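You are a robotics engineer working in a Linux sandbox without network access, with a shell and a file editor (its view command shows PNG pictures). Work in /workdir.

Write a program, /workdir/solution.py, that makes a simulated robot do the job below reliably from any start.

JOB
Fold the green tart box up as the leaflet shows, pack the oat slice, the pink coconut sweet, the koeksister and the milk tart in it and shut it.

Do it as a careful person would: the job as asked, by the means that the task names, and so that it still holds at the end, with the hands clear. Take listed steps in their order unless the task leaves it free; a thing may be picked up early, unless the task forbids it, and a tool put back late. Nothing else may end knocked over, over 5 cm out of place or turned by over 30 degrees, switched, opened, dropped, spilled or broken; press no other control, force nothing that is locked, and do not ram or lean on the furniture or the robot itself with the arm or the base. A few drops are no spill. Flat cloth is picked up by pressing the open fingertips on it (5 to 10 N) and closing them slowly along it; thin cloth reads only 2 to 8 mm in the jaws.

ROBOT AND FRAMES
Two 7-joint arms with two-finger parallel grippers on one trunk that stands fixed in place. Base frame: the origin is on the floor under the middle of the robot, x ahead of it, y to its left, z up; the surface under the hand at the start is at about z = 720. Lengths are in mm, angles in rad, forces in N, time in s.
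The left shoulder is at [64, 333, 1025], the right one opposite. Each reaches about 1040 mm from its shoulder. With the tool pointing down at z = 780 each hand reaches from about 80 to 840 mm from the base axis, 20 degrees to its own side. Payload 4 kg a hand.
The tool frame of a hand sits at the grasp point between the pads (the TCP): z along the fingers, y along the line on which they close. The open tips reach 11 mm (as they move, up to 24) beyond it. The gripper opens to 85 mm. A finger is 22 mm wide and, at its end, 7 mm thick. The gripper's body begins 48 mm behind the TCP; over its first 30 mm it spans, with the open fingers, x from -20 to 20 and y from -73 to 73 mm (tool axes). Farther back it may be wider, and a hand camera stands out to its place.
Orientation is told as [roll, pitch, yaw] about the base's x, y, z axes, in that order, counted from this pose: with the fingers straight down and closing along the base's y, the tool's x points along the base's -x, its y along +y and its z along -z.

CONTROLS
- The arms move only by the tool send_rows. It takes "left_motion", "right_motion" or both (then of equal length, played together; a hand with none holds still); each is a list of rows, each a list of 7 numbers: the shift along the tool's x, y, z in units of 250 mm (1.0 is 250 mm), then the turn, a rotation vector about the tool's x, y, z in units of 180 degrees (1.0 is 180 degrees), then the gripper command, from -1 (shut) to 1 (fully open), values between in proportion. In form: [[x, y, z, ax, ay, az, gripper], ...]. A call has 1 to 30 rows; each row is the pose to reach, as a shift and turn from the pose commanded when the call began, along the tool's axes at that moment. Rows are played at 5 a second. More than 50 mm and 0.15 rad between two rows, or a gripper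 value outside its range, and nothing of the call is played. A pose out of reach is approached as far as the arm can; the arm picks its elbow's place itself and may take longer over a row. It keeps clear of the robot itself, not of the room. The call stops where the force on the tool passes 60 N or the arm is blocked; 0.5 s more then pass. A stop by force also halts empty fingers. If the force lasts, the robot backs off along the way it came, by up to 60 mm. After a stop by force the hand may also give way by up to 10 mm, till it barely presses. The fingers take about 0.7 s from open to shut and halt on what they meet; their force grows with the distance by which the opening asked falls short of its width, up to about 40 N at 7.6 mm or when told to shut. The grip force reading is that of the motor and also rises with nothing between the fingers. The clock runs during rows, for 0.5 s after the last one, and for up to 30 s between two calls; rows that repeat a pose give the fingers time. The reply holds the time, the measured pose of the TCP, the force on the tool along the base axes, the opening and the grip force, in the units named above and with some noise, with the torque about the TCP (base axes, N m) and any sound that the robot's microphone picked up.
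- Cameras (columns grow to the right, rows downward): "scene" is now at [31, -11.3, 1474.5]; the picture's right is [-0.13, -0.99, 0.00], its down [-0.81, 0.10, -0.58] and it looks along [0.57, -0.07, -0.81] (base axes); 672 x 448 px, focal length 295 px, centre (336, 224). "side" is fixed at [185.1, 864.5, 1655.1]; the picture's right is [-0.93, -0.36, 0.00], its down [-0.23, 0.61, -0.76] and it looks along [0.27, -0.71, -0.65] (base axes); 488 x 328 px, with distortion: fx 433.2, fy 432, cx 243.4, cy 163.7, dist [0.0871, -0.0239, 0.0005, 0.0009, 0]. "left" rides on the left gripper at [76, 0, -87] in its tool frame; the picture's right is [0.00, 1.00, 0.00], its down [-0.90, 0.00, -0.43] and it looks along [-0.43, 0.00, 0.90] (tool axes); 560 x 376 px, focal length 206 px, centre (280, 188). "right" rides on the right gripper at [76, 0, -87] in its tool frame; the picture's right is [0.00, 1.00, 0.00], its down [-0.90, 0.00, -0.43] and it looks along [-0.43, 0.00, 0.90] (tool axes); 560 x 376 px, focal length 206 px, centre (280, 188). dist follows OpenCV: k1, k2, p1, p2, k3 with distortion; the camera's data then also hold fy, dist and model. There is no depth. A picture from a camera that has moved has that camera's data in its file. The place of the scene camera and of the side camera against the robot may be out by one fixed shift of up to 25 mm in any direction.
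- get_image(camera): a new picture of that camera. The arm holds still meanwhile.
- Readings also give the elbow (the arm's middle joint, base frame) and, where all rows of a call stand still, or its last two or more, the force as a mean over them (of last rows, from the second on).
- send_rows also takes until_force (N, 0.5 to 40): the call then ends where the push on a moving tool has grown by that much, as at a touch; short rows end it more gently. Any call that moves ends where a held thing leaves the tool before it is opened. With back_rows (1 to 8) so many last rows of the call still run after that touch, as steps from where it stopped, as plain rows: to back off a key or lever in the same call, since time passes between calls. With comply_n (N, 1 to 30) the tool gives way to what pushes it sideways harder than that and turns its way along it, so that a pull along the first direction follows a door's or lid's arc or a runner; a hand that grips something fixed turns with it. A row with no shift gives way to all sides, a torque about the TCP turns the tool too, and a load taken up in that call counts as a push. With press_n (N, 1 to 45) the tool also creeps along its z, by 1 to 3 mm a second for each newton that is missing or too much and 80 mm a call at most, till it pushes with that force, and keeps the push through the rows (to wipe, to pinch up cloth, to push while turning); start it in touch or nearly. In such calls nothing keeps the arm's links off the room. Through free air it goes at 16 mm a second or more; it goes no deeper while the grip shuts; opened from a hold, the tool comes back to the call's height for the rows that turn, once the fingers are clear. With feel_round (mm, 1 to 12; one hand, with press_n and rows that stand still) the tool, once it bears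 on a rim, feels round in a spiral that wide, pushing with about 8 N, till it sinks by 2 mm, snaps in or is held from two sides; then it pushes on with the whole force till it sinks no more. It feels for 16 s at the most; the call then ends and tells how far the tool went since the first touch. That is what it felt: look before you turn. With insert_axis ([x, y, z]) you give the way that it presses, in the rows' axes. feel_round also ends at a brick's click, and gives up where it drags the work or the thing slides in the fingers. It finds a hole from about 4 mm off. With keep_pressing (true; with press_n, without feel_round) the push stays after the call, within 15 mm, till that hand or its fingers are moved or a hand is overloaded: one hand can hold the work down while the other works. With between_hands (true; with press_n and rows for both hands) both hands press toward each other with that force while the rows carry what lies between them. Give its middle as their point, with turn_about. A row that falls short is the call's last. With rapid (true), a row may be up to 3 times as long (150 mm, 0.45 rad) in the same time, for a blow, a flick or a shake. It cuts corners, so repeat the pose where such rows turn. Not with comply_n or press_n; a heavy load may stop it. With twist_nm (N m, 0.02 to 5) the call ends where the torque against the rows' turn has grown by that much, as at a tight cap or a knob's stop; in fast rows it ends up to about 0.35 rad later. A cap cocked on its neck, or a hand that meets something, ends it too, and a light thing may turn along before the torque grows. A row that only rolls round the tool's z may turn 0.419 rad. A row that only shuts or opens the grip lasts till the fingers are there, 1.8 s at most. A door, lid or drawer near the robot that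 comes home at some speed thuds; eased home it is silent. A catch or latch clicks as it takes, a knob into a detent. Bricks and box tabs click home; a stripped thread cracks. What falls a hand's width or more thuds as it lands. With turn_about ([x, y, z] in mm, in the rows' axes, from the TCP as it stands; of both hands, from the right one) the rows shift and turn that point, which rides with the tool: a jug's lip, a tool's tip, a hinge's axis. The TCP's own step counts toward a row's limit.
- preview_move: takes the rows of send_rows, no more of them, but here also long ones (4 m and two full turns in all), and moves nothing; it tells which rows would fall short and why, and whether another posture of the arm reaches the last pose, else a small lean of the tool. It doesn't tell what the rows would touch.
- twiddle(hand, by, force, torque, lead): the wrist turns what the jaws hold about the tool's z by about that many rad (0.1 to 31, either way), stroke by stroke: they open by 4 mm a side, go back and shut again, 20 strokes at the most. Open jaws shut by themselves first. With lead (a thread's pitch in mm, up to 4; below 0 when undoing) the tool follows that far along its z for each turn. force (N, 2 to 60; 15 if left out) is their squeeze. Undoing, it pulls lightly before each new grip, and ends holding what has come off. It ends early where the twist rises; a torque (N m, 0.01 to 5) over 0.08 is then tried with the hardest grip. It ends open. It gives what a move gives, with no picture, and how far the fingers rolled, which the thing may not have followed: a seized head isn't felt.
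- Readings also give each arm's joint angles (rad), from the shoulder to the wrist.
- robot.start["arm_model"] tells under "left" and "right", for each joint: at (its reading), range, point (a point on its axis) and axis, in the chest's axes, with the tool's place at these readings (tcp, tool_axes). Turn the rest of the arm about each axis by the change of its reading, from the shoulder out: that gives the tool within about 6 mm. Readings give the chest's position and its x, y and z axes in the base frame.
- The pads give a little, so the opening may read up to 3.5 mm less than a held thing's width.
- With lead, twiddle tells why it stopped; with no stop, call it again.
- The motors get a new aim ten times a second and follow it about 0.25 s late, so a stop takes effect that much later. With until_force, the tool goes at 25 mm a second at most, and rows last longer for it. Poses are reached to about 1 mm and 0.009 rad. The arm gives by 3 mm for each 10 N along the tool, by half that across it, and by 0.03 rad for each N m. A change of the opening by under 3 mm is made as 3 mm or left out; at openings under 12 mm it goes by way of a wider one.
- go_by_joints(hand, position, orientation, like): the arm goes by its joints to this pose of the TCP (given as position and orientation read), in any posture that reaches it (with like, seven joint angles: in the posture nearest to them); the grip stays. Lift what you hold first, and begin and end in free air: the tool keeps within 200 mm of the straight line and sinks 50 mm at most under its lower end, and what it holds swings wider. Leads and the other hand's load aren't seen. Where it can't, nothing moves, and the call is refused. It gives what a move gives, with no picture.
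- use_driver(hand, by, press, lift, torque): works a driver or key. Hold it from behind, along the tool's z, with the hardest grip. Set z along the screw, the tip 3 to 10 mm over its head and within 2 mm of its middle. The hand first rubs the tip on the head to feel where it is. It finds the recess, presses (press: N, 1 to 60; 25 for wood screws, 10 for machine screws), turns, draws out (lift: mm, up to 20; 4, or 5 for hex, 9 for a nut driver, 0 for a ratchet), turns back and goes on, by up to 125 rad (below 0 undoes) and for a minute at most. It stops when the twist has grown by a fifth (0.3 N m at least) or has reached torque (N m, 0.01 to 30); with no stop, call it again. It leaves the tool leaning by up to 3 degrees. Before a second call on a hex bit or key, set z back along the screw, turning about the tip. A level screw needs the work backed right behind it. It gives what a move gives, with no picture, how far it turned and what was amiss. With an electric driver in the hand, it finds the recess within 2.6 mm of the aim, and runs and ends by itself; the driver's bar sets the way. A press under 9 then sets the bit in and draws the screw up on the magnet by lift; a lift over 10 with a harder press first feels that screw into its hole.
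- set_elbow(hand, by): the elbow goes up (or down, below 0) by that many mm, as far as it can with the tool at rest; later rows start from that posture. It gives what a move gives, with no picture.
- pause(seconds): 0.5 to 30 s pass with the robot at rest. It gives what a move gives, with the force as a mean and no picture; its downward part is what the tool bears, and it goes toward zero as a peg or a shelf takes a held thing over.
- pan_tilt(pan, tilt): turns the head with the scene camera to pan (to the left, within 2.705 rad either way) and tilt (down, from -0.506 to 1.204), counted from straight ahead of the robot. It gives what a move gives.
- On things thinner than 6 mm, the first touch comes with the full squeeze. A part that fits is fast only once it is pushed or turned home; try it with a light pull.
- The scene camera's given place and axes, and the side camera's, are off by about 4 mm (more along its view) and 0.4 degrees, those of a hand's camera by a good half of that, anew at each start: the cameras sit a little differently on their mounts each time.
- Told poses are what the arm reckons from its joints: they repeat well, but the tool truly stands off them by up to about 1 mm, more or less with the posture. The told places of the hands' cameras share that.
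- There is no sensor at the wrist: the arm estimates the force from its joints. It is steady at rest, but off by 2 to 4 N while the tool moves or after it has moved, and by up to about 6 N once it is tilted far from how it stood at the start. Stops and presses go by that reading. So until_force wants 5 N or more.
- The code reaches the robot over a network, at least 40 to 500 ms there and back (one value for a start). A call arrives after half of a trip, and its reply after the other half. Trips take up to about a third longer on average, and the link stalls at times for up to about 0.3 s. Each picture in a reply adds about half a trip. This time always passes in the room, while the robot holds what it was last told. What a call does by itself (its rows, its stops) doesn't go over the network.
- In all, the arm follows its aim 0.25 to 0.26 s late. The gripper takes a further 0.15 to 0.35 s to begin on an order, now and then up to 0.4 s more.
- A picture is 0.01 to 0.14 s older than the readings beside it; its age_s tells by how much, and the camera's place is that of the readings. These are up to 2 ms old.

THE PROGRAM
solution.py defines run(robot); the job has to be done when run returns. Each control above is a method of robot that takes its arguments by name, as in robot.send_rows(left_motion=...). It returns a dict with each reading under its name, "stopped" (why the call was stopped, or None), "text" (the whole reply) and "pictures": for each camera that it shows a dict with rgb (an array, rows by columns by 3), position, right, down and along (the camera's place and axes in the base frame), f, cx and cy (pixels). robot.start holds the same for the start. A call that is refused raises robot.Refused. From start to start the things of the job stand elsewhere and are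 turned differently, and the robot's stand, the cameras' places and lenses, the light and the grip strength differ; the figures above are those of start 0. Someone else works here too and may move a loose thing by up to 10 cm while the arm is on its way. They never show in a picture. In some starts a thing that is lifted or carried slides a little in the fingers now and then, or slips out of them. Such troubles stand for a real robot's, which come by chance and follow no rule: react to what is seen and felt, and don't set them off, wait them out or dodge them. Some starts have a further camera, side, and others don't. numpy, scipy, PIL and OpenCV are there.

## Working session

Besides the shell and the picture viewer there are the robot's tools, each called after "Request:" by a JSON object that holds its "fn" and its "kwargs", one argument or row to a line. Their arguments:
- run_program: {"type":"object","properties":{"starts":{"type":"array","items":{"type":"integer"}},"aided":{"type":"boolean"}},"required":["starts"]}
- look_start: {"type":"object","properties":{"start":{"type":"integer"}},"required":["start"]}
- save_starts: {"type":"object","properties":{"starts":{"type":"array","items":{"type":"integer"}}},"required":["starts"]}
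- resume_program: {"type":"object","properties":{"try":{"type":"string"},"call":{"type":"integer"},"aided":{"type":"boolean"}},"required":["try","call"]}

Start 0 reads:
t: 0.0
left_position: [376.3, -1.7, 1034.9]
left_orientation: [0.0, 0.0, 0.0]
left_contact_force: [0.0, 0.0, 0.0]
left_torque: [0.0, 0.0, 0.0]
left_gripper_width: 85.3
left_finger_force: 0.0
left_joint angles: [0.904, 0.368, 0.143, 1.438, -0.052, 1.339, 2.384]
left_elbow: [159.1, 213.0, 1417.0]
right_position: [429.6, -397.0, 1054.8]
right_orientation: [0.002, 0.0, 0.0]
right_contact_force: [0.0, 0.0, 0.0]
right_torque: [0.0, 0.0, 0.0]
right_gripper_width: 85.3
right_finger_force: 0.1
right_joint angles: [0.668, 0.244, 1.08, 1.67, -0.222, 1.36, -2.693]
right_elbow: [150.0, -270.2, 1431.8]
chest position: [-0.1, 0.1, 1024.9]
chest axes: [[1.0, -0.0002, 0.0], [0.0002, 1.0, 0.0], [0.0, 0.0, 1.0]]
head pan, tilt: [-0.129, 0.953]
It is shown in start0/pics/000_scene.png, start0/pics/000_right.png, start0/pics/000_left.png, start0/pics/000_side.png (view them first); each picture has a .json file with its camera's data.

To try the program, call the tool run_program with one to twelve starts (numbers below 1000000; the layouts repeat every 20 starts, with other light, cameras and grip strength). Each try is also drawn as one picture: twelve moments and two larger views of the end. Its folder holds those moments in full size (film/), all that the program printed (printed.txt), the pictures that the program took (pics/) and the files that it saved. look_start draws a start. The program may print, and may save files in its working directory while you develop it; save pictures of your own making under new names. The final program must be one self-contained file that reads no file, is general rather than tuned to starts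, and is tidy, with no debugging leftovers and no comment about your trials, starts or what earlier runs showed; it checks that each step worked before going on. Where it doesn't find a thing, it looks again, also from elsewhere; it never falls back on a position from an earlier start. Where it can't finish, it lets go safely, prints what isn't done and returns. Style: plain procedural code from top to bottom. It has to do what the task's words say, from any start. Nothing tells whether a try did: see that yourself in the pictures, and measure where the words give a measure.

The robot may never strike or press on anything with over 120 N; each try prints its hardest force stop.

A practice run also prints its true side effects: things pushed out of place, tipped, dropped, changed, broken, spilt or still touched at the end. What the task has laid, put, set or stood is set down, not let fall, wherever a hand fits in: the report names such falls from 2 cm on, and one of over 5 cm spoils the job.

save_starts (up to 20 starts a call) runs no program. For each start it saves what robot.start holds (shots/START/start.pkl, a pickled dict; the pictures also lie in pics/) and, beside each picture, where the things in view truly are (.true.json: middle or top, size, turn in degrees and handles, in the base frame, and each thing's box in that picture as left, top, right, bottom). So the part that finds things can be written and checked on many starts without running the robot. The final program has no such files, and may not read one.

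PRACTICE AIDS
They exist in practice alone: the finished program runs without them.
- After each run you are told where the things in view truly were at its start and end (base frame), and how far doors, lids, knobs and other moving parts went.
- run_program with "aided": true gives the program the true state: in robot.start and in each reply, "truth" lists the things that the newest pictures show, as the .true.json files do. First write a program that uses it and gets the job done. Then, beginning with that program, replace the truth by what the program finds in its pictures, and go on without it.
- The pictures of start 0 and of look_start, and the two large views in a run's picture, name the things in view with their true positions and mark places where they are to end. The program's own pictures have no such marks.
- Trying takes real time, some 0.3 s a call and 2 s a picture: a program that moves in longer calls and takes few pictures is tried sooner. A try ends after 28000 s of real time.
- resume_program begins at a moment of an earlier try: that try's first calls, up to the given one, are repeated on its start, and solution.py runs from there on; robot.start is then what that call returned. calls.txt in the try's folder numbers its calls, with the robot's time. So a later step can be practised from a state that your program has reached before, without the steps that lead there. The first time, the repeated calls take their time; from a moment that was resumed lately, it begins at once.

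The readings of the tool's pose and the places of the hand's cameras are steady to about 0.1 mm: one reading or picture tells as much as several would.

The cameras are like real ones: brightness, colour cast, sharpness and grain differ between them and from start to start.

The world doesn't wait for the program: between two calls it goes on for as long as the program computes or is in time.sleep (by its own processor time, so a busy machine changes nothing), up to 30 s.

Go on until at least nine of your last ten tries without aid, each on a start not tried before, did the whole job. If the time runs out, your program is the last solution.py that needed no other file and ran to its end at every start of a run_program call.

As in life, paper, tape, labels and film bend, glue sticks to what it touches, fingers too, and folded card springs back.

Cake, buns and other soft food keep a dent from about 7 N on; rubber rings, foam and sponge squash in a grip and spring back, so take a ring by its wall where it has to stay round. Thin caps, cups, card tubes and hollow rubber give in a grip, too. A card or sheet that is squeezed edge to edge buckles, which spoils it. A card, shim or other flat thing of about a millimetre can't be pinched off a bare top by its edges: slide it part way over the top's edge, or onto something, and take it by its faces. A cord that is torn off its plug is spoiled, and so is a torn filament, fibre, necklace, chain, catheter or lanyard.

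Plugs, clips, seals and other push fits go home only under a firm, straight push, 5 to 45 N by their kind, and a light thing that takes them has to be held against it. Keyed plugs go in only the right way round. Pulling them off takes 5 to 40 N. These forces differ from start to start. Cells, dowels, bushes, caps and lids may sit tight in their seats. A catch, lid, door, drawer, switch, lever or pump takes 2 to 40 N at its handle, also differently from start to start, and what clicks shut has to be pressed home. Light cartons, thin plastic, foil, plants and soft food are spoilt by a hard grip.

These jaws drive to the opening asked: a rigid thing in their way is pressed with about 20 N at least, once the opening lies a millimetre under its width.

```bash
cd /workdir; ls -laR . | head -50; cat start0/pics/*.json; nproc; free -g; python3 -V
```

```text
.:
total 16
drwxr-xr-x  4 agent agent 4096 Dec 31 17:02 .
drwxr-xr-x 22 root  root  4096 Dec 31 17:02 ..
drwxr-xr-x  2 agent agent 4096 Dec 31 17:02 pics
drwxr-xr-x  3 agent agent 4096 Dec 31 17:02 start0

./pics:
total 8
drwxr-xr-x 2 agent agent 4096 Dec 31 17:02 .
drwxr-xr-x 4 agent agent 4096 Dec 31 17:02 ..

./start0:
total 12
drwxr-xr-x 3 agent agent 4096 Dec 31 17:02 .
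drwxr-xr-x 4 agent agent 4096 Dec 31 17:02 ..
drwxr-xr-x 2 agent agent 4096 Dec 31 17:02 pics

./start0/pics:
total 1368
drwxr-xr-x 2 agent agent   4096 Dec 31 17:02 .
drwxr-xr-x 3 agent agent   4096 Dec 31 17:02 ..
-rw-r--r-- 1 agent agent    191 Jan  1  1970 000_left.json
-rw-r--r-- 1 agent agent 297014 Jan  1  1970 000_left.png
-rw-r--r-- 1 agent agent    195 Jan  1  1970 000_right.json
-rw-r--r-- 1 agent agent 335753 Jan  1  1970 000_right.png
-rw-r--r-- 1 agent agent    195 Jan  1  1970 000_scene.json
-rw-r--r-- 1 agent agent 474093 Jan  1  1970 000_scene.png
-rw-r--r-- 1 agent agent    274 Jan  1  1970 000_side.json
-rw-r--r-- 1 agent agent 263623 Jan  1  1970 000_side.png
{"position": [300.3, -2.6, 1122.1], "right": [0.0005, 1.0, 0.0013], "down": [0.9022, -0.0009, 0.4313], "along": [0.4313, 0.001, -0.9022], "f": 205.7, "cx": 280.0, "cy": 188.0, "age_s": 0.049}{"position": [353.9, -396.4, 1141.5], "right": [-0.0003, 1.0, 0.0025], "down": [0.9021, -0.0008, 0.4314], "along": [0.4314, 0.0024, -0.9021], "f": 205.7, "cx": 280.0, "cy": 188.0, "age_s": 0.044}{"position": [31.0, -11.3, 1474.5], "right": [-0.1283, -0.9917, 0.0], "down": [-0.8083, 0.1045, -0.5795], "along": [0.5747, -0.0743, -0.815], "f": 295.4, "cx": 336.0, "cy": 224.0, "age_s": 0.022}{"position": [185.1, 864.5, 1655.1], "right": [-0.9341, -0.357, 0.0], "down": [-0.2326, 0.6086, -0.7587], "along": [0.2708, -0.7087, -0.6515], "f": 433.2, "cx": 243.4, "cy": 163.7, "fy": 432.0, "dist": [0.0871, -0.0239, 0.0005, 0.0009, 0], "model": "radial", "age_s": 0.042}2
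               total        used        free      shared  buff/cache   available
Mem:               3           0           3           0           0           3
Swap:              0           0           0
Python 3.13.15
```

View /workdir/start0/pics/000_scene.png

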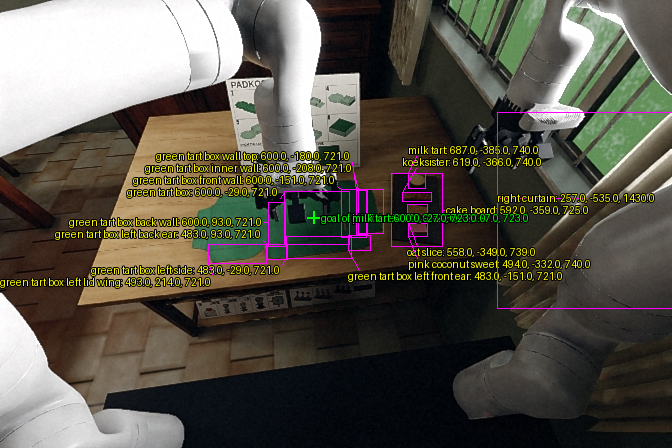

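View /workdir/start0/pics/000_right.png

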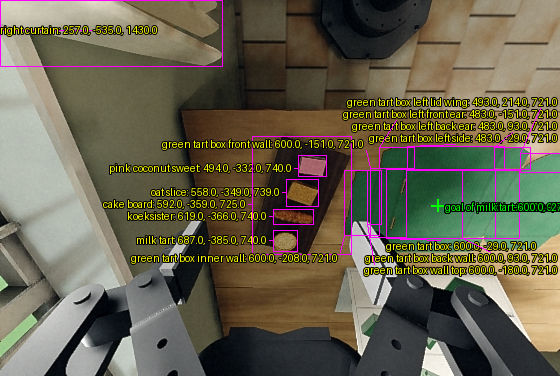

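View /workdir/start0/pics/000_left.png

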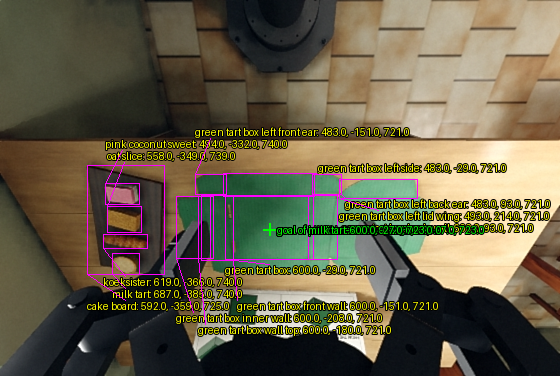

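View /workdir/start0/pics/000_side.png

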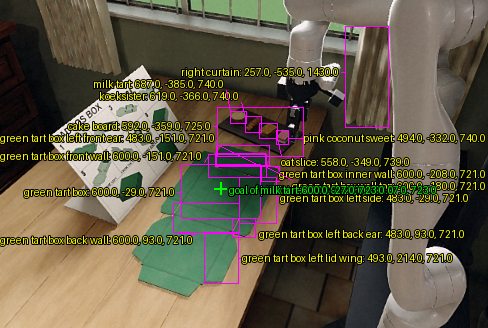

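Request:
{"fn": "save_starts", "kwargs": {
  "starts": [0,1,2,3,4,5,6,7,8,9,10,11,12,13,14,15,16,17,18,19]
}}

```text
shots/0: start.pkl, pics/000_scene.true.json, pics/000_right.true.json, pics/000_left.true.json, pics/000_side.true.json
shots/1: start.pkl, pics/000_scene.true.json, pics/000_right.true.json, pics/000_left.true.json, pics/000_side.true.json
shots/2: start.pkl, pics/000_scene.true.json, pics/000_right.true.json, pics/000_left.true.json, pics/000_side.true.json
shots/3: start.pkl, pics/000_scene.true.json, pics/000_right.true.json, pics/000_left.true.json, pics/000_side.true.json
shots/4: start.pkl, pics/000_scene.true.json, pics/000_right.true.json, pics/000_left.true.json, pics/000_side.true.json
shots/5: start.pkl, pics/000_scene.true.json, pics/000_right.true.json, pics/000_left.true.json, pics/000_side.true.json
shots/6: start.pkl, pics/000_scene.true.json, pics/000_right.true.json, pics/000_left.true.json, pics/000_side.true.json
shots/7: start.pkl, pics/000_scene.true.json, pics/000_right.true.json, pics/000_left.true.json, pics/000_side.true.json
shots/8: start.pkl, pics/000_scene.true.json, pics/000_right.true.json, pics/000_left.true.json, pics/000_side.true.json
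shots/9: start.pkl, pics/000_scene.true.json, pics/000_right.true.json, pics/000_left.true.json, pics/000_side.true.json
shots/10: start.pkl, pics/000_scene.true.json, pics/000_right.true.json, pics/000_left.true.json, pics/000_side.true.json
shots/11: start.pkl, pics/000_scene.true.json, pics/000_right.true.json, pics/000_left.true.json, pics/000_side.true.json
shots/12: start.pkl, pics/000_scene.true.json, pics/000_right.true.json, pics/000_left.true.json, pics/000_side.true.json
shots/13: start.pkl, pics/000_scene.true.json, pics/000_right.true.json, pics/000_left.true.json, pics/000_side.true.json
shots/14: start.pkl, pics/000_scene.true.json, pics/000_right.true.json, pics/000_left.true.json, pics/000_side.true.json
shots/15: start.pkl, pics/000_scene.true.json, pics/000_right.true.json, pics/000_left.true.json, pics/000_side.true.json
shots/16: start.pkl, pics/000_scene.true.json, pics/000_right.true.json, pics/000_left.true.json, pics/000_side.true.json
shots/17: start.pkl, pics/000_scene.true.json, pics/000_right.true.json, pics/000_left.true.json, pics/000_side.true.json
shots/18: start.pkl, pics/000_scene.true.json, pics/000_right.true.json, pics/000_left.true.json, pics/000_side.true.json
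shots/19: start.pkl, pics/000_scene.true.json, pics/000_right.true.json, pics/000_left.true.json, pics/000_side.true.json
```

```bash
cd /workdir; ls shots/0 shots/0/pics; for f in shots/0/pics/*.true.json; do echo $f; cat $f; echo; done; python3 -c "
import pickle
d=pickle.load(open('shots/0/start.pkl','rb'))
for k,v in d.items():
    if k!='pictures': print(k, v)
    else: print({c:{kk:(vv if kk!='rgb' else vv.shape) for kk,vv in p.items()} for c,p in v.items()})
"
```

```text
shots/0:
pics
start.pkl

shots/0/pics:
000_left.json
000_left.png
000_left.true.json
000_right.json
000_right.png
000_right.true.json
000_scene.json
000_scene.png
000_scene.true.json
000_side.json
000_side.png
000_side.true.json
shots/0/pics/000_left.true.json
{"time_s": 0.0, "things": [{"name": "green tart box", "centre": [600.0, -29.0, 721.0], "size": [183.0, 193.0, 3.0], "yaw": 0.0, "tilt": 0, "foot_top_z": [720.0, 723.0], "box": [225, 195, 313, 259]}, {"name": "oat slice", "centre": [558.0, -349.0, 739.0], "size": [60.0, 42.0, 18.0], "yaw": -110.0, "tilt": 0, "foot_top_z": [730.0, 748.0], "box": [107, 206, 141, 232]}, {"name": "green tart box inside", "top": [600.0, -27.0, 723.0], "size": [156.0, 156.0], "yaw": 0.0}, {"name": "pink coconut sweet", "centre": [494.0, -332.0, 740.0], "size": [50.0, 34.0, 20.0], "yaw": -98.0, "tilt": 0, "foot_top_z": [730.0, 749.0], "box": [105, 183, 139, 204]}, {"name": "koeksister", "centre": [619.0, -366.0, 740.0], "size": [86.0, 29.0, 20.0], "yaw": -101.0, "tilt": 0, "foot_top_z": [730.0, 750.0], "box": [103, 234, 147, 248]}, {"name": "milk tart", "centre": [687.0, -385.0, 740.0], "size": [57.0, 57.0, 20.0], "yaw": -105.0, "tilt": 0, "foot_top_z": [730.0, 750.0], "box": [112, 253, 139, 274]}, {"name": "green tart box left side", "centre": [483.0, -29.0, 721.0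], "moves": "turns", "axis": [0.0, 1.0, 0.0], "pivot": [508.0, -29.0, 721.0], "now": 0.0, "shut_open": [90.0, 0.0], "box": [223, 173, 314, 196]}, {"name": "green tart box left back ear", "centre": [483.0, 93.0, 721.0], "handles": [[493.0, 115.0, 721.0]], "moves": "turns", "axis": [1.0, 0.0, 0.0], "pivot": [482.0, 64.0, 721.0], "now": 0.0, "shut_open": [90.0, 0.0], "box": [312, 174, 341, 194]}, {"name": "green tart box left front ear", "centre": [483.0, -151.0, 721.0], "handles": [[493.0, -174.0, 721.0]], "moves": "turns", "axis": [-1.0, 0.0, 0.0], "pivot": [482.0, -122.0, 721.0], "now": -0.0, "shut_open": [90.0, 0.0], "box": [195, 174, 226, 194]}, {"name": "cake board", "centre": [592.0, -359.0, 725.0], "size": [150.0, 280.0, 10.0], "yaw": -105.0, "tilt": 0, "foot_top_z": [720.0, 730.0], "box": [87, 165, 164, 274]}, {"name": "green tart box back wall", "centre": [600.0, 93.0, 721.0], "moves": "turns", "axis": [1.0, 0.0, 0.0], "pivot": [600.0, 68.0, 721.0], "now": -0.0, "shut_open": [90.0, 0.0], "box": [308, 195, 337, 259]}, {"name": "green tart box left lid wing", "centre": [493.0, 214.0, 721.0], "handles": [[478.0, 226.0, 721.0]], "moves": "turns", "axis": [0.0, 1.0, 0.0], "pivot": [513.0, 211.0, 721.0], "now": 0.0, "shut_open": [90.0, 0.0], "box": [339, 179, 417, 198]}, {"name": "green tart box front wall", "centre": [600.0, -151.0, 721.0], "moves": "turns", "axis": [-1.0, 0.0, 0.0], "pivot": [600.0, -125.0, 721.0], "now": -0.0, "shut_open": [90.0, 0.0], "box": [201, 195, 233, 260]}, {"name": "green tart box inner wall", "centre": [600.0, -208.0, 721.0], "handles": [[600.0, -226.0, 721.0]], "moves": "turns", "axis": [-1.0, 0.0, 0.0], "pivot": [600.0, -183.0, 721.0], "now": 0.0, "shut_open": [90.0, 0.0], "box": [176, 196, 210, 258]}, {"name": "green tart box wall top",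 "centre": [600.0, -180.0, 721.0], "moves": "turns", "axis": [-1.0, 0.0, 0.0], "pivot": [600.0, -176.0, 721.0], "now": -0.0, "shut_open": [90.0, 0.0], "box": [198, 196, 213, 258]}, {"name": "right curtain", "centre": [257.0, -535.0, 1430.0], "handles": [[302.0, -535.0, 1545.0]], "moves": "slides", "axis": [-1.0, 0.0, 0.0], "now": 480.9, "shut_open": [0.0, 566.0]}]}
shots/0/pics/000_right.true.json
{"time_s": 0.0, "things": [{"name": "green tart box", "centre": [600.0, -29.0, 721.0], "size": [183.0, 193.0, 3.0], "yaw": 0.0, "tilt": 0, "foot_top_z": [720.0, 723.0], "box": [386, 169, 495, 238]}, {"name": "oat slice", "centre": [558.0, -349.0, 739.0], "size": [60.0, 42.0, 18.0], "yaw": -110.0, "tilt": 0, "foot_top_z": [730.0, 748.0], "box": [286, 179, 318, 206]}, {"name": "green tart box inside", "top": [600.0, -27.0, 723.0], "size": [156.0, 156.0], "yaw": 0.0}, {"name": "pink coconut sweet", "centre": [494.0, -332.0, 740.0], "size": [50.0, 34.0, 20.0], "yaw": -98.0, "tilt": 0, "foot_top_z": [730.0, 749.0], "box": [298, 155, 326, 176]}, {"name": "koeksister", "centre": [619.0, -366.0, 740.0], "size": [86.0, 29.0, 20.0], "yaw": -101.0, "tilt": 0, "foot_top_z": [730.0, 750.0], "box": [273, 209, 313, 224]}, {"name": "milk tart", "centre": [687.0, -385.0, 740.0], "size": [57.0, 57.0, 20.0], "yaw": -105.0, "tilt": 0, "foot_top_z": [730.0, 750.0], "box": [273, 230, 297, 251]}, {"name": "green tart box left side", "centre": [483.0, -29.0, 721.0], "moves": "turns", "axis": [0.0, 1.0, 0.0], "pivot": [508.0, -29.0, 721.0], "now": 0.0, "shut_open": [90.0, 0.0], "box": [407, 146, 504, 170]}, {"name": "green tart box left back ear", "centre": [483.0, 93.0, 721.0], "handles": [[493.0, 115.0, 721.0]], "moves": "turns", "axis": [1.0, 0.0, 0.0], "pivot": [482.0, 64.0, 721.0], "now": 0.0, "shut_open":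 [90.0, 0.0], "box": [494, 147, 530, 169]}, {"name": "green tart box left front ear", "centre": [483.0, -151.0, 721.0], "handles": [[493.0, -174.0, 721.0]], "moves": "turns", "axis": [-1.0, 0.0, 0.0], "pivot": [482.0, -122.0, 721.0], "now": -0.0, "shut_open": [90.0, 0.0], "box": [379, 147, 414, 168]}, {"name": "cake board", "centre": [592.0, -359.0, 725.0], "size": [150.0, 280.0, 10.0], "yaw": -105.0, "tilt": 0, "foot_top_z": [720.0, 730.0], "box": [252, 136, 351, 254]}, {"name": "green tart box back wall", "centre": [600.0, 93.0, 721.0], "moves": "turns", "axis": [1.0, 0.0, 0.0], "pivot": [600.0, 68.0, 721.0], "now": -0.0, "shut_open": [90.0, 0.0], "box": [462, 170, 519, 238]}, {"name": "green tart box left lid wing", "centre": [493.0, 214.0, 721.0], "handles": [[478.0, 226.0, 721.0]], "moves": "turns", "axis": [0.0, 1.0, 0.0], "pivot": [513.0, 211.0, 721.0], "now": 0.0, "shut_open": [90.0, 0.0], "box": [520, 153, 560, 172]}, {"name": "green tart box front wall", "centre": [600.0, -151.0, 721.0], "moves": "turns", "axis": [-1.0, 0.0, 0.0], "pivot": [600.0, -125.0, 721.0], "now": -0.0, "shut_open": [90.0, 0.0], "box": [370, 168, 406, 237]}, {"name": "green tart box inner wall", "centre": [600.0, -208.0, 721.0], "handles": [[600.0, -226.0, 721.0]], "moves": "turns", "axis": [-1.0, 0.0, 0.0], "pivot": [600.0, -183.0, 721.0], "now": 0.0, "shut_open": [90.0, 0.0], "box": [344, 170, 379, 235]}, {"name": "green tart box wall top", "centre": [600.0, -180.0, 721.0], "moves": "turns", "axis": [-1.0, 0.0, 0.0], "pivot": [600.0, -176.0, 721.0], "now": -0.0, "shut_open": [90.0, 0.0], "box": [367, 170, 381, 224]}, {"name": "right curtain", "centre": [257.0, -535.0, 1430.0], "handles": [[302.0, -535.0, 1545.0]], "moves": "slides", "axis": [-1.0, 0.0, 0.0], "now": 480.9, "shut_open": [0.0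, 566.0], "box": [0, 0, 222, 66]}]}
shots/0/pics/000_scene.true.json
{"time_s": 0.0, "things": [{"name": "green tart box", "centre": [600.0, -29.0, 721.0], "size": [183.0, 193.0, 3.0], "yaw": 0.0, "tilt": 0, "foot_top_z": [720.0, 723.0], "box": [284, 191, 349, 244]}, {"name": "oat slice", "centre": [558.0, -349.0, 739.0], "size": [60.0, 42.0, 18.0], "yaw": -110.0, "tilt": 0, "foot_top_z": [730.0, 748.0], "box": [407, 204, 427, 220]}, {"name": "green tart box inside", "top": [600.0, -27.0, 723.0], "size": [156.0, 156.0], "yaw": 0.0}, {"name": "pink coconut sweet", "centre": [494.0, -332.0, 740.0], "size": [50.0, 34.0, 20.0], "yaw": -98.0, "tilt": 0, "foot_top_z": [730.0, 749.0], "box": [408, 223, 427, 236]}, {"name": "koeksister", "centre": [619.0, -366.0, 740.0], "size": [86.0, 29.0, 20.0], "yaw": -101.0, "tilt": 0, "foot_top_z": [730.0, 750.0], "box": [402, 192, 431, 201]}, {"name": "milk tart", "centre": [687.0, -385.0, 740.0], "size": [57.0, 57.0, 20.0], "yaw": -105.0, "tilt": 0, "foot_top_z": [730.0, 750.0], "box": [408, 173, 425, 188]}, {"name": "green tart box left side", "centre": [483.0, -29.0, 721.0], "moves": "turns", "axis": [0.0, 1.0, 0.0], "pivot": [508.0, -29.0, 721.0], "now": 0.0, "shut_open": [90.0, 0.0], "box": [286, 236, 351, 258]}, {"name": "green tart box left back ear", "centre": [483.0, 93.0, 721.0], "handles": [[493.0, 115.0, 721.0]], "moves": "turns", "axis": [1.0, 0.0, 0.0], "pivot": [482.0, 64.0, 721.0], "now": 0.0, "shut_open": [90.0, 0.0], "box": [267, 244, 287, 259]}, {"name": "green tart box left front ear", "centre": [483.0, -151.0, 721.0], "handles": [[493.0, -174.0, 721.0]], "moves": "turns", "axis": [-1.0, 0.0, 0.0], "pivot": [482.0, -122.0, 721.0], "now": -0.0, "shut_open": [90.0, 0.0], "box": [348, 235, 370, 250]}, {"name": "cake board",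 "centre": [592.0, -359.0, 725.0], "size": [150.0, 280.0, 10.0], "yaw": -105.0, "tilt": 0, "foot_top_z": [720.0, 730.0], "box": [391, 173, 442, 246]}, {"name": "green tart box back wall", "centre": [600.0, 93.0, 721.0], "moves": "turns", "axis": [1.0, 0.0, 0.0], "pivot": [600.0, 68.0, 721.0], "now": -0.0, "shut_open": [90.0, 0.0], "box": [268, 202, 285, 246]}, {"name": "green tart box left lid wing", "centre": [493.0, 214.0, 721.0], "handles": [[478.0, 226.0, 721.0]], "moves": "turns", "axis": [0.0, 1.0, 0.0], "pivot": [513.0, 211.0, 721.0], "now": 0.0, "shut_open": [90.0, 0.0], "box": [208, 244, 266, 263]}, {"name": "green tart box front wall", "centre": [600.0, -151.0, 721.0], "moves": "turns", "axis": [-1.0, 0.0, 0.0], "pivot": [600.0, -125.0, 721.0], "now": -0.0, "shut_open": [90.0, 0.0], "box": [341, 189, 366, 237]}, {"name": "green tart box inner wall", "centre": [600.0, -208.0, 721.0], "handles": [[600.0, -226.0, 721.0]], "moves": "turns", "axis": [-1.0, 0.0, 0.0], "pivot": [600.0, -183.0, 721.0], "now": 0.0, "shut_open": [90.0, 0.0], "box": [358, 189, 383, 233]}, {"name": "green tart box wall top", "centre": [600.0, -180.0, 721.0], "moves": "turns", "axis": [-1.0, 0.0, 0.0], "pivot": [600.0, -176.0, 721.0], "now": -0.0, "shut_open": [90.0, 0.0], "box": [356, 190, 367, 234]}, {"name": "right curtain", "centre": [257.0, -535.0, 1430.0], "handles": [[302.0, -535.0, 1545.0]], "moves": "slides", "axis": [-1.0, 0.0, 0.0], "now": 480.9, "shut_open": [0.0, 566.0], "box": [497, 112, 672, 308]}]}
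shots/0/pics/000_side.true.json
{"time_s": 0.0, "things": [{"name": "green tart box", "centre": [600.0, -29.0, 721.0], "size": [183.0, 193.0, 3.0], "yaw": 0.0, "tilt": 0, "foot_top_z": [720.0, 723.0], "box": [181, 164, 260, 218]}, {"name": "oat slice", "centre": [558.0, -349.0, 739.0], "size": [60.0, 42.0, 18.0], "yaw": -110.0, "tilt": 0, "foot_top_z": [730.0, 748.0], "box": [259, 123, 277, 138]}, {"name": "green tart box inside", "top": [600.0, -27.0, 723.0], "size": [156.0, 156.0], "yaw": 0.0}, {"name": "pink coconut sweet", "centre": [494.0, -332.0, 740.0], "size": [50.0, 34.0, 20.0], "yaw": -98.0, "tilt": 0, "foot_top_z": [730.0, 749.0], "box": [276, 130, 288, 144]}, {"name": "koeksister", "centre": [619.0, -366.0, 740.0], "size": [86.0, 29.0, 20.0], "yaw": -101.0, "tilt": 0, "foot_top_z": [730.0, 750.0], "box": [245, 116, 261, 132]}, {"name": "milk tart", "centre": [687.0, -385.0, 740.0], "size": [57.0, 57.0, 20.0], "yaw": -105.0, "tilt": 0, "foot_top_z": [730.0, 750.0], "box": [230, 111, 246, 123]}, {"name": "green tart box left side", "centre": [483.0, -29.0, 721.0], "moves": "turns", "axis": [0.0, 1.0, 0.0], "pivot": [508.0, -29.0, 721.0], "now": 0.0, "shut_open": [90.0, 0.0], "box": [239, 177, 276, 223]}, {"name": "green tart box left back ear", "centre": [483.0, 93.0, 721.0], "handles": [[493.0, 115.0, 721.0]], "moves": "turns", "axis": [1.0, 0.0, 0.0], "pivot": [482.0, 64.0, 721.0], "now": 0.0, "shut_open": [90.0, 0.0], "box": [232, 218, 255, 237]}, {"name": "green tart box left front ear", "centre": [483.0, -151.0, 721.0], "handles": [[493.0, -174.0, 721.0]], "moves": "turns", "axis": [-1.0, 0.0, 0.0], "pivot": [482.0, -122.0, 721.0], "now": -0.0, "shut_open": [90.0, 0.0], "box": [261, 166, 279, 181]}, {"name": "cake board", "centre": [592.0, -359.0, 725.0],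 "size": [150.0, 280.0, 10.0], "yaw": -105.0, "tilt": 0, "foot_top_z": [720.0, 730.0], "box": [217, 107, 303, 156]}, {"name": "green tart box back wall", "centre": [600.0, 93.0, 721.0], "moves": "turns", "axis": [1.0, 0.0, 0.0], "pivot": [600.0, 68.0, 721.0], "now": -0.0, "shut_open": [90.0, 0.0], "box": [173, 203, 239, 232]}, {"name": "green tart box left lid wing", "centre": [493.0, 214.0, 721.0], "handles": [[478.0, 226.0, 721.0]], "moves": "turns", "axis": [0.0, 1.0, 0.0], "pivot": [513.0, 211.0, 721.0], "now": 0.0, "shut_open": [90.0, 0.0], "box": [204, 233, 238, 283]}, {"name": "green tart box front wall", "centre": [600.0, -151.0, 721.0], "moves": "turns", "axis": [-1.0, 0.0, 0.0], "pivot": [600.0, -125.0, 721.0], "now": -0.0, "shut_open": [90.0, 0.0], "box": [208, 154, 266, 177]}, {"name": "green tart box inner wall", "centre": [600.0, -208.0, 721.0], "handles": [[600.0, -226.0, 721.0]], "moves": "turns", "axis": [-1.0, 0.0, 0.0], "pivot": [600.0, -183.0, 721.0], "now": 0.0, "shut_open": [90.0, 0.0], "box": [216, 145, 269, 165]}, {"name": "green tart box wall top", "centre": [600.0, -180.0, 721.0], "moves": "turns", "axis": [-1.0, 0.0, 0.0], "pivot": [600.0, -176.0, 721.0], "now": -0.0, "shut_open": [90.0, 0.0], "box": [215, 153, 265, 166]}, {"name": "right curtain", "centre": [257.0, -535.0, 1430.0], "handles": [[302.0, -535.0, 1545.0]], "moves": "slides", "axis": [-1.0, 0.0, 0.0], "now": 480.9, "shut_open": [0.0, 566.0], "box": [345, 26, 388, 127]}]}
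stopped None
text t: 0.0
left_position: [376.3, -1.7, 1034.9]
left_orientation: [0.0, 0.0, 0.0]
left_contact_force: [0.0, 0.0, 0.0]
left_torque: [0.0, 0.0, 0.0]
left_gripper_width: 85.3
left_finger_force: 0.0
left_joint angles: [0.904, 0.368, 0.143, 1.438, -0.052, 1.339, 2.384]
left_elbow: [159.1, 213.0, 1417.0]
right_position: [429.6, -397.0, 1054.8]
right_orientation: [0.002, 0.0, 0.0]
right_contact_force: [0.0, 0.0, 0.0]
right_torque: [0.0, 0.0, 0.0]
right_gripper_width: 85.3
right_finger_force: 0.1
right_joint angles: [0.668, 0.244, 1.08, 1.67, -0.222, 1.36, -2.693]
right_elbow: [150.0, -270.2, 1431.8]
chest position: [-0.1, 0.1, 1024.9]
chest axes: [[1.0, -0.0002, 0.0], [0.0002, 1.0, 0.0], [0.0, 0.0, 1.0]]
head pan, tilt: [-0.129, 0.953]
t 0.0
left_position [376.3, -1.7, 1034.9]
left_orientation [0.0, 0.0, 0.0]
left_contact_force [0.0, 0.0, 0.0]
left_torque [0.0, 0.0, 0.0]
left_gripper_width 85.3
left_finger_force 0.0
left_joint angles [0.904, 0.368, 0.143, 1.438, -0.052, 1.339, 2.384]
left_elbow [159.1, 213.0, 1417.0]
right_position [429.6, -397.0, 1054.8]
right_orientation [0.002, 0.0, 0.0]
right_contact_force [0.0, 0.0, 0.0]
right_torque [0.0, 0.0, 0.0]
right_gripper_width 85.3
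right_finger_force 0.1
right_joint angles [0.668, 0.244, 1.08, 1.67, -0.222, 1.36, -2.693]
right_elbow [150.0, -270.2, 1431.8]
chest position [-0.1, 0.1, 1024.9]
chest axes [[1.0, -0.0002, 0.0], [0.0002, 1.0, 0.0], [0.0, 0.0, 1.0]]
head pan, tilt [-0.129, 0.953]
{'scene': {'position': array([  31. ,  -11.3, 1474.5]), 'right': array([-0.1283, -0.9917,  0.    ]), 'down': array([-0.8083,  0.1045, -0.5795]), 'along': array([ 0.5747, -0.0743, -0.815 ]), 'f': 295.4, 'cx': 336.0, 'cy': 224.0, 'age_s': 0.022, 'rgb': (448, 672, 3)}, 'right': {'position': array([ 353.9, -396.4, 1141.5]), 'right': array([-3.0e-04,  1.0e+00,  2.5e-03]), 'down': array([ 9.021e-01, -8.000e-04,  4.314e-01]), 'along': array([ 0.4314,  0.0024, -0.9021]), 'f': 205.7, 'cx': 280.0, 'cy': 188.0, 'age_s': 0.044, 'rgb': (376, 560, 3)}, 'left': {'position': array([ 300.3,   -2.6, 1122.1]), 'right': array([5.0e-04, 1.0e+00, 1.3e-03]), 'down': array([ 9.022e-01, -9.000e-04,  4.313e-01]), 'along': array([ 0.4313,  0.001 , -0.9022]), 'f': 205.7, 'cx': 280.0, 'cy': 188.0, 'age_s': 0.049, 'rgb': (376, 560, 3)}, 'side': {'position': array([ 185.1,  864.5, 1655.1]), 'right': array([-0.9341, -0.357 ,  0.    ]), 'down': array([-0.2326,  0.6086, -0.7587]), 'along': array([ 0.2708, -0.7087, -0.6515]), 'f': 433.2, 'cx': 243.4, 'cy': 163.7, 'fy': 432.0, 'dist': array([ 0.0871, -0.0239,  0.0005,  0.0009,  0.    ]), 'model': 'radial', 'age_s': 0.042, 'rgb': (328, 488, 3)}}
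arm_model {'left': {'at': [0.90391, 0.36879, 0.14347, 1.4378, -0.05271, 1.33849, 2.38395], 'range': [[-3.05433, 3.05433], [-2.19911, 2.19911], [-3.05433, 3.05433], [0.03491, 2.53073], [-3.05433, 3.05433], [-2.04204, 2.04204], [-3.05433, 3.05433]], 'point': [[60.0, 330.0, -128.4], [64.2, 333.3, 0.0], [116.1, 277.7, 196.2], [158.6, 213.5, 392.1], [301.5, 69.5, 343.9], [376.3, -1.4, 319.6], [376.2, -1.6, 152.1]], 'axis': [[0.0, 0.0, -1.0], [0.7857, 0.6185, 0.0], [0.223, -0.2832, 0.9328], [0.6952, 0.717, 0.0515], [0.7069, -0.6689, -0.2299], [0.6874, 0.7263, 0.0003], [0.0004, 0.0, -1.0]], 'slides': [False, False, False, False, False, False, False], 'tcp': [376.3, -1.6, 10.1], 'tool_axes': [[-1.0, 0.0002, -0.0004], [0.0002, 1.0, 0.0], [0.0004, 0.0, -1.0]]}, 'right': {'at': [0.66759, 0.24504, 1.08088, 1.67011, -0.22201, 1.35926, -2.69322], 'range': [[-3.05433, 3.05433], [-2.19911, 2.19911], [-3.05433, 3.05433], [0.03491, 2.53073], [-3.05433, 3.05433], [-2.04204, 2.04204], [-3.05433, 3.05433]], 'point': [[60.0, -330.0, -128.4], [63.3, -334.2, 0.0], [107.4, -307.6, 204.1], [149.9, -270.3, 406.8], [336.0, -352.8, 361.7], [429.4, -397.5, 339.5], [429.6, -397.1, 172.1]], 'axis': [[0.0, 0.0, 1.0], [-0.6191, 0.7853, 0.0], [-0.1905, -0.1502, -0.9701], [0.381, 0.8995, -0.214], [-0.8814, 0.4232, 0.2098], [0.4331, 0.9013, 0.0012], [-0.0006, -0.0011, 1.0]], 'slides': [False, False, False, False, False, False, False], 'tcp': [429.7, -397.0, 30.0], 'tool_axes': [[-1.0, -0.0004, -0.0006], [-0.0004, 1.0, 0.0011], [0.0006, 0.0011, -1.0]]}}
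```

```bash
cd /workdir; cat > summ.py <<'E'
import json,glob,pickle
for s in range(20):
    th={}
    for f in glob.glob(f'shots/{s}/pics/*.true.json'):
        for t in json.load(open(f))['things']: th[t['name']]=t
    d=pickle.load(open(f'shots/{s}/start.pkl','rb'))
    print('==',s,list(d['pictures']), d['left_position'],d['right_position'], d['chest position'])
    for n,t in th.items():
        if 'green tart box ' in n and 'inside' not in n: continue
        print('   ',n,t.get('centre',t.get('top')),t.get('size'),t.get('yaw'))
E
python3 summ.py
```

```text
== 0 ['scene', 'right', 'left', 'side'] [376.3, -1.7, 1034.9] [429.6, -397.0, 1054.8] [-0.1, 0.1, 1024.9]
    green tart box [600.0, -29.0, 721.0] [183.0, 193.0, 3.0] 0.0
    oat slice [558.0, -349.0, 739.0] [60.0, 42.0, 18.0] -110.0
    green tart box inside [600.0, -27.0, 723.0] [156.0, 156.0] 0.0
    pink coconut sweet [494.0, -332.0, 740.0] [50.0, 34.0, 20.0] -98.0
    koeksister [619.0, -366.0, 740.0] [86.0, 29.0, 20.0] -101.0
    milk tart [687.0, -385.0, 740.0] [57.0, 57.0, 20.0] -105.0
    cake board [592.0, -359.0, 725.0] [150.0, 280.0, 10.0] -105.0
    right curtain [257.0, -535.0, 1430.0] None None
== 1 ['scene', 'right', 'left', 'side'] [376.1, 3.0, 994.2] [500.5, -562.3, 983.9] [-0.2, 0.2, 1024.6]
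    green tart box [600.0, -29.0, 721.0] [183.0, 193.0, 3.0] 0.0
    oat slice [566.0, -347.0, 739.0] [60.0, 42.0, 18.0] -105.0
    green tart box inside [600.0, -27.0, 723.0] [156.0, 156.0] 0.0
    pink coconut sweet [501.0, -335.0, 740.0] [50.0, 34.0, 20.0] -93.0
    koeksister [629.0, -359.0, 740.0] [86.0, 29.0, 20.0] -96.0
    milk tart [697.0, -372.0, 740.0] [57.0, 57.0, 20.0] -100.0
    cake board [601.0, -354.0, 725.0] [150.0, 280.0, 10.0] -100.0
== 2 ['scene', 'right', 'left', 'side'] [376.5, 11.6, 1043.8] [442.6, -444.1, 1042.3] [-0.2, 0.0, 1024.9]
    green tart box [600.0, -29.0, 721.0] [183.0, 193.0, 3.0] 0.0
    oat slice [566.0, -355.0, 739.0] [60.0, 42.0, 18.0] -98.0
    green tart box inside [600.0, -27.0, 723.0] [156.0, 156.0] 0.0
    pink coconut sweet [501.0, -351.0, 740.0] [50.0, 34.0, 20.0] -86.0
    koeksister [630.0, -359.0, 740.0] [86.0, 29.0, 20.0] -89.0
    milk tart [700.0, -363.0, 740.0] [57.0, 57.0, 20.0] -93.0
    cake board [602.0, -358.0, 725.0] [150.0, 280.0, 10.0] -93.0
    right curtain [257.0, -535.0, 1430.0] None None
== 3 ['scene', 'right', 'left', 'side'] [376.2, 7.4, 1021.5] [479.0, -528.9, 1061.3] [-0.1, 0.1, 1024.6]
    green tart box [600.0, -29.0, 721.0] [183.0, 193.0, 3.0] 0.0
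    oat slice [565.0, -355.0, 739.0] [60.0, 42.0, 18.0] -98.0
    green tart box inside [600.0, -27.0, 723.0] [156.0, 156.0] 0.0
    pink coconut sweet [499.0, -352.0, 740.0] [50.0, 34.0, 20.0] -86.0
    koeksister [629.0, -359.0, 740.0] [86.0, 29.0, 20.0] -89.0
    milk tart [699.0, -363.0, 740.0] [57.0, 57.0, 20.0] -93.0
    cake board [601.0, -357.0, 725.0] [150.0, 280.0, 10.0] -93.0
    right curtain [257.0, -535.0, 1430.0] None None
== 4 ['scene', 'right', 'left', 'side'] [376.3, -8.7, 1016.2] [427.3, -456.1, 1062.7] [0.0, 0.0, 1024.7]
    green tart box [600.0, -29.0, 721.0] [183.0, 193.0, 3.0] 0.0
    oat slice [561.0, -341.0, 739.0] [60.0, 42.0, 18.0] -103.0
    green tart box inside [600.0, -27.0, 723.0] [156.0, 156.0] 0.0
    pink coconut sweet [496.0, -332.0, 740.0] [50.0, 34.0, 20.0] -91.0
    koeksister [625.0, -349.0, 740.0] [86.0, 29.0, 20.0] -94.0
    milk tart [694.0, -359.0, 740.0] [57.0, 57.0, 20.0] -98.0
    cake board [597.0, -346.0, 725.0] [150.0, 280.0, 10.0] -98.0
    right curtain [257.0, -535.0, 1430.0] None None
== 5 ['scene', 'right', 'left', 'side'] [376.2, 8.0, 1044.8] [549.9, -468.7, 996.7] [0.0, -0.0, 1024.7]
    green tart box [600.0, -29.0, 721.0] [183.0, 193.0, 3.0] 0.0
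    oat slice [551.0, -349.0, 739.0] [60.0, 42.0, 18.0] -99.0
    green tart box inside [600.0, -27.0, 723.0] [156.0, 156.0] 0.0
    pink coconut sweet [486.0, -345.0, 740.0] [50.0, 34.0, 20.0] -87.0
    koeksister [615.0, -354.0, 740.0] [86.0, 29.0, 20.0] -90.0
    milk tart [685.0, -359.0, 740.0] [57.0, 57.0, 20.0] -94.0
    cake board [587.0, -352.0, 725.0] [150.0, 280.0, 10.0] -94.0
== 6 ['scene', 'right', 'left', 'side'] [373.8, 43.5, 1041.3] [469.3, -481.5, 1043.0] [0.1, 0.0, 1024.7]
    green tart box [600.0, -29.0, 721.0] [183.0, 193.0, 3.0] 0.0
    oat slice [556.0, -327.0, 739.0] [60.0, 42.0, 18.0] -96.0
    green tart box inside [600.0, -27.0, 723.0] [156.0, 156.0] 0.0
    pink coconut sweet [490.0, -325.0, 740.0] [50.0, 34.0, 20.0] -84.0
    koeksister [620.0, -328.0, 740.0] [86.0, 29.0, 20.0] -87.0
    milk tart [690.0, -330.0, 740.0] [57.0, 57.0, 20.0] -91.0
    cake board [592.0, -328.0, 725.0] [150.0, 280.0, 10.0] -91.0
    right curtain [257.0, -535.0, 1430.0] None None
== 7 ['scene', 'right', 'left', 'side'] [376.1, 9.0, 1000.0] [497.0, -510.6, 980.0] [-0.1, -0.1, 1024.8]
    green tart box [600.0, -29.0, 721.0] [183.0, 193.0, 3.0] 0.0
    oat slice [568.0, -354.0, 739.0] [60.0, 42.0, 18.0] -92.0
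    green tart box inside [600.0, -27.0, 723.0] [156.0, 156.0] 0.0
    pink coconut sweet [502.0, -357.0, 740.0] [50.0, 34.0, 20.0] -80.0
    koeksister [632.0, -351.0, 740.0] [86.0, 29.0, 20.0] -83.0
    milk tart [702.0, -347.0, 740.0] [57.0, 57.0, 20.0] -87.0
    cake board [604.0, -352.0, 725.0] [150.0, 280.0, 10.0] -87.0
== 8 ['scene', 'right', 'left', 'side'] [455.7, 59.3, 1023.5] [461.9, -424.3, 1015.8] [0.1, -0.0, 1024.9]
    green tart box [600.0, -29.0, 721.0] [183.0, 193.0, 3.0] 0.0
    oat slice [560.0, -361.0, 739.0] [60.0, 42.0, 18.0] -96.0
    green tart box inside [600.0, -27.0, 723.0] [156.0, 156.0] 0.0
    pink coconut sweet [494.0, -360.0, 740.0] [50.0, 34.0, 20.0] -84.0
    koeksister [624.0, -362.0, 740.0] [86.0, 29.0, 20.0] -87.0
    milk tart [694.0, -364.0, 740.0] [57.0, 57.0, 20.0] -91.0
    cake board [596.0, -362.0, 725.0] [150.0, 280.0, 10.0] -91.0
== 9 ['scene', 'right', 'left', 'side'] [373.8, 41.3, 1034.2] [469.6, -496.4, 1062.5] [0.0, -0.1, 1024.7]
    green tart box [600.0, -29.0, 721.0] [183.0, 193.0, 3.0] 0.0
    oat slice [562.0, -363.0, 739.0] [60.0, 42.0, 18.0] -91.0
    green tart box inside [600.0, -27.0, 723.0] [156.0, 156.0] 0.0
    pink coconut sweet [496.0, -368.0, 740.0] [50.0, 34.0, 20.0] -79.0
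    koeksister [626.0, -358.0, 740.0] [86.0, 29.0, 20.0] -82.0
    milk tart [696.0, -353.0, 740.0] [57.0, 57.0, 20.0] -86.0
    cake board [598.0, -360.0, 725.0] [150.0, 280.0, 10.0] -86.0
    right curtain [257.0, -535.0, 1430.0] None None
== 10 ['scene', 'right', 'left', 'side'] [543.7, 4.8, 1059.2] [561.0, -444.3, 968.0] [0.1, -0.1, 1024.9]
    green tart box [600.0, -29.0, 721.0] [183.0, 193.0, 3.0] 0.0
    oat slice [562.0, -340.0, 739.0] [60.0, 42.0, 18.0] -101.0
    green tart box inside [600.0, -27.0, 723.0] [156.0, 156.0] 0.0
    pink coconut sweet [496.0, -334.0, 740.0] [50.0, 34.0, 20.0] -89.0
    koeksister [626.0, -347.0, 740.0] [86.0, 29.0, 20.0] -92.0
    milk tart [695.0, -354.0, 740.0] [57.0, 57.0, 20.0] -96.0
    cake board [598.0, -344.0, 725.0] [150.0, 280.0, 10.0] -96.0
== 11 ['scene', 'right', 'left', 'side'] [376.2, -2.7, 1004.3] [539.7, -525.2, 958.4] [0.1, 0.2, 1024.7]
    green tart box [600.0, -29.0, 721.0] [183.0, 193.0, 3.0] 0.0
    oat slice [556.0, -364.0, 739.0] [60.0, 42.0, 18.0] -94.0
    green tart box inside [600.0, -27.0, 723.0] [156.0, 156.0] 0.0
    pink coconut sweet [490.0, -365.0, 740.0] [50.0, 34.0, 20.0] -82.0
    koeksister [620.0, -362.0, 740.0] [86.0, 29.0, 20.0] -85.0
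    milk tart [690.0, -361.0, 740.0] [57.0, 57.0, 20.0] -89.0
    cake board [592.0, -363.0, 725.0] [150.0, 280.0, 10.0] -89.0
== 12 ['scene', 'right', 'left', 'side'] [373.1, 47.3, 1039.3] [461.4, -424.3, 1025.1] [0.2, -0.0, 1024.6]
    green tart box [600.0, -29.0, 721.0] [183.0, 193.0, 3.0] 0.0
    oat slice [566.0, -357.0, 739.0] [60.0, 42.0, 18.0] -94.0
    green tart box inside [600.0, -27.0, 723.0] [156.0, 156.0] 0.0
    pink coconut sweet [500.0, -359.0, 740.0] [50.0, 34.0, 20.0] -82.0
    koeksister [629.0, -356.0, 740.0] [86.0, 29.0, 20.0] -85.0
    milk tart [699.0, -354.0, 740.0] [57.0, 57.0, 20.0] -89.0
    cake board [602.0, -357.0, 725.0] [150.0, 280.0, 10.0] -89.0
== 13 ['scene', 'right', 'left', 'side'] [376.2, 15.6, 1029.9] [604.0, -470.8, 964.5] [-0.0, -0.1, 1024.7]
    green tart box [600.0, -29.0, 721.0] [183.0, 193.0, 3.0] 0.0
    oat slice [550.0, -367.0, 739.0] [60.0, 42.0, 18.0] -96.0
    green tart box inside [600.0, -27.0, 723.0] [156.0, 156.0] 0.0
    pink coconut sweet [484.0, -366.0, 740.0] [50.0, 34.0, 20.0] -84.0
    koeksister [614.0, -367.0, 740.0] [86.0, 29.0, 20.0] -87.0
    milk tart [684.0, -368.0, 740.0] [57.0, 57.0, 20.0] -91.0
    cake board [586.0, -367.0, 725.0] [150.0, 280.0, 10.0] -91.0
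== 14 ['scene', 'right', 'left', 'side'] [375.4, 26.0, 1041.7] [433.4, -392.2, 1055.2] [-0.0, 0.1, 1024.7]
    green tart box [600.0, -29.0, 721.0] [183.0, 193.0, 3.0] 0.0
    oat slice [563.0, -352.0, 739.0] [60.0, 42.0, 18.0] -101.0
    green tart box inside [600.0, -27.0, 723.0] [156.0, 156.0] 0.0
    pink coconut sweet [497.0, -345.0, 740.0] [50.0, 34.0, 20.0] -89.0
    koeksister [627.0, -359.0, 740.0] [86.0, 29.0, 20.0] -92.0
    milk tart [696.0, -367.0, 740.0] [57.0, 57.0, 20.0] -96.0
    cake board [599.0, -356.0, 725.0] [150.0, 280.0, 10.0] -96.0
== 15 ['scene', 'right', 'left', 'side'] [375.9, 11.2, 1000.0] [477.2, -374.6, 1007.4] [0.0, -0.0, 1024.8]
    green tart box [600.0, -29.0, 721.0] [183.0, 193.0, 3.0] 0.0
    oat slice [562.0, -351.0, 739.0] [60.0, 42.0, 18.0] -89.0
    green tart box inside [600.0, -27.0, 723.0] [156.0, 156.0] 0.0
    pink coconut sweet [496.0, -358.0, 740.0] [50.0, 34.0, 20.0] -77.0
    koeksister [625.0, -344.0, 740.0] [86.0, 29.0, 20.0] -80.0
    milk tart [695.0, -337.0, 740.0] [57.0, 57.0, 20.0] -84.0
    cake board [598.0, -347.0, 725.0] [150.0, 280.0, 10.0] -84.0
== 16 ['scene', 'right', 'left', 'side'] [376.0, 8.1, 1027.1] [532.2, -522.9, 1000.5] [0.1, 0.1, 1024.7]
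    green tart box [602.0, -29.0, 721.0] [183.0, 193.0, 3.0] 0.0
    oat slice [554.0, -346.0, 739.0] [60.0, 42.0, 18.0] -95.0
    green tart box inside [602.0, -27.0, 723.0] [156.0, 156.0] 0.0
    pink coconut sweet [488.0, -345.0, 740.0] [50.0, 34.0, 20.0] -83.0
    koeksister [618.0, -346.0, 740.0] [86.0, 29.0, 20.0] -86.0
    milk tart [688.0, -346.0, 740.0] [57.0, 57.0, 20.0] -90.0
    cake board [590.0, -346.0, 725.0] [150.0, 280.0, 10.0] -90.0
== 17 ['scene', 'right', 'left', 'side'] [542.8, 25.7, 1061.7] [415.8, -449.6, 1052.2] [0.1, -0.1, 1024.7]
    green tart box [600.0, -29.0, 721.0] [183.0, 193.0, 3.0] 0.0
    oat slice [551.0, -356.0, 739.0] [60.0, 42.0, 18.0] -100.0
    green tart box inside [600.0, -27.0, 723.0] [156.0, 156.0] 0.0
    pink coconut sweet [485.0, -350.0, 740.0] [50.0, 34.0, 20.0] -88.0
    koeksister [615.0, -362.0, 740.0] [86.0, 29.0, 20.0] -91.0
    milk tart [684.0, -368.0, 740.0] [57.0, 57.0, 20.0] -95.0
    cake board [587.0, -359.0, 725.0] [150.0, 280.0, 10.0] -95.0
== 18 ['scene', 'right', 'left', 'side'] [373.8, 41.2, 1040.2] [483.2, -399.5, 1012.9] [-0.1, -0.1, 1024.9]
    green tart box [600.0, -29.0, 721.0] [183.0, 193.0, 3.0] 0.0
    oat slice [554.0, -343.0, 739.0] [60.0, 42.0, 18.0] -103.0
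    green tart box inside [600.0, -27.0, 723.0] [156.0, 156.0] 0.0
    pink coconut sweet [489.0, -334.0, 740.0] [50.0, 34.0, 20.0] -91.0
    koeksister [617.0, -352.0, 740.0] [86.0, 29.0, 20.0] -94.0
    milk tart [687.0, -362.0, 740.0] [57.0, 57.0, 20.0] -98.0
    cake board [590.0, -348.0, 725.0] [150.0, 280.0, 10.0] -98.0
== 19 ['scene', 'right', 'left', 'side'] [456.6, 53.1, 968.2] [442.9, -464.4, 1062.5] [0.0, 0.1, 1024.8]
    green tart box [600.0, -29.0, 721.0] [183.0, 193.0, 3.0] 0.0
    oat slice [562.0, -346.0, 739.0] [60.0, 42.0, 18.0] -100.0
    green tart box inside [600.0, -27.0, 723.0] [156.0, 156.0] 0.0
    pink coconut sweet [496.0, -341.0, 740.0] [50.0, 34.0, 20.0] -88.0
    koeksister [625.0, -352.0, 740.0] [86.0, 29.0, 20.0] -91.0
    milk tart [695.0, -358.0, 740.0] [57.0, 57.0, 20.0] -95.0
```

```bash
cd /workdir; mkdir -p v; python3 -c "
from PIL import Image
ims=[Image.open(f'shots/{s}/pics/000_scene.png').convert('RGB').crop((100,40,560,340)) for s in range(20)]
W=Image.new('RGB',(460*4,300*5))
for i,im in enumerate(ims): W.paste(im,((i%4)*460,(i//4)*300))
W.save('v/all.png')
"
```

```text
(no output)
```

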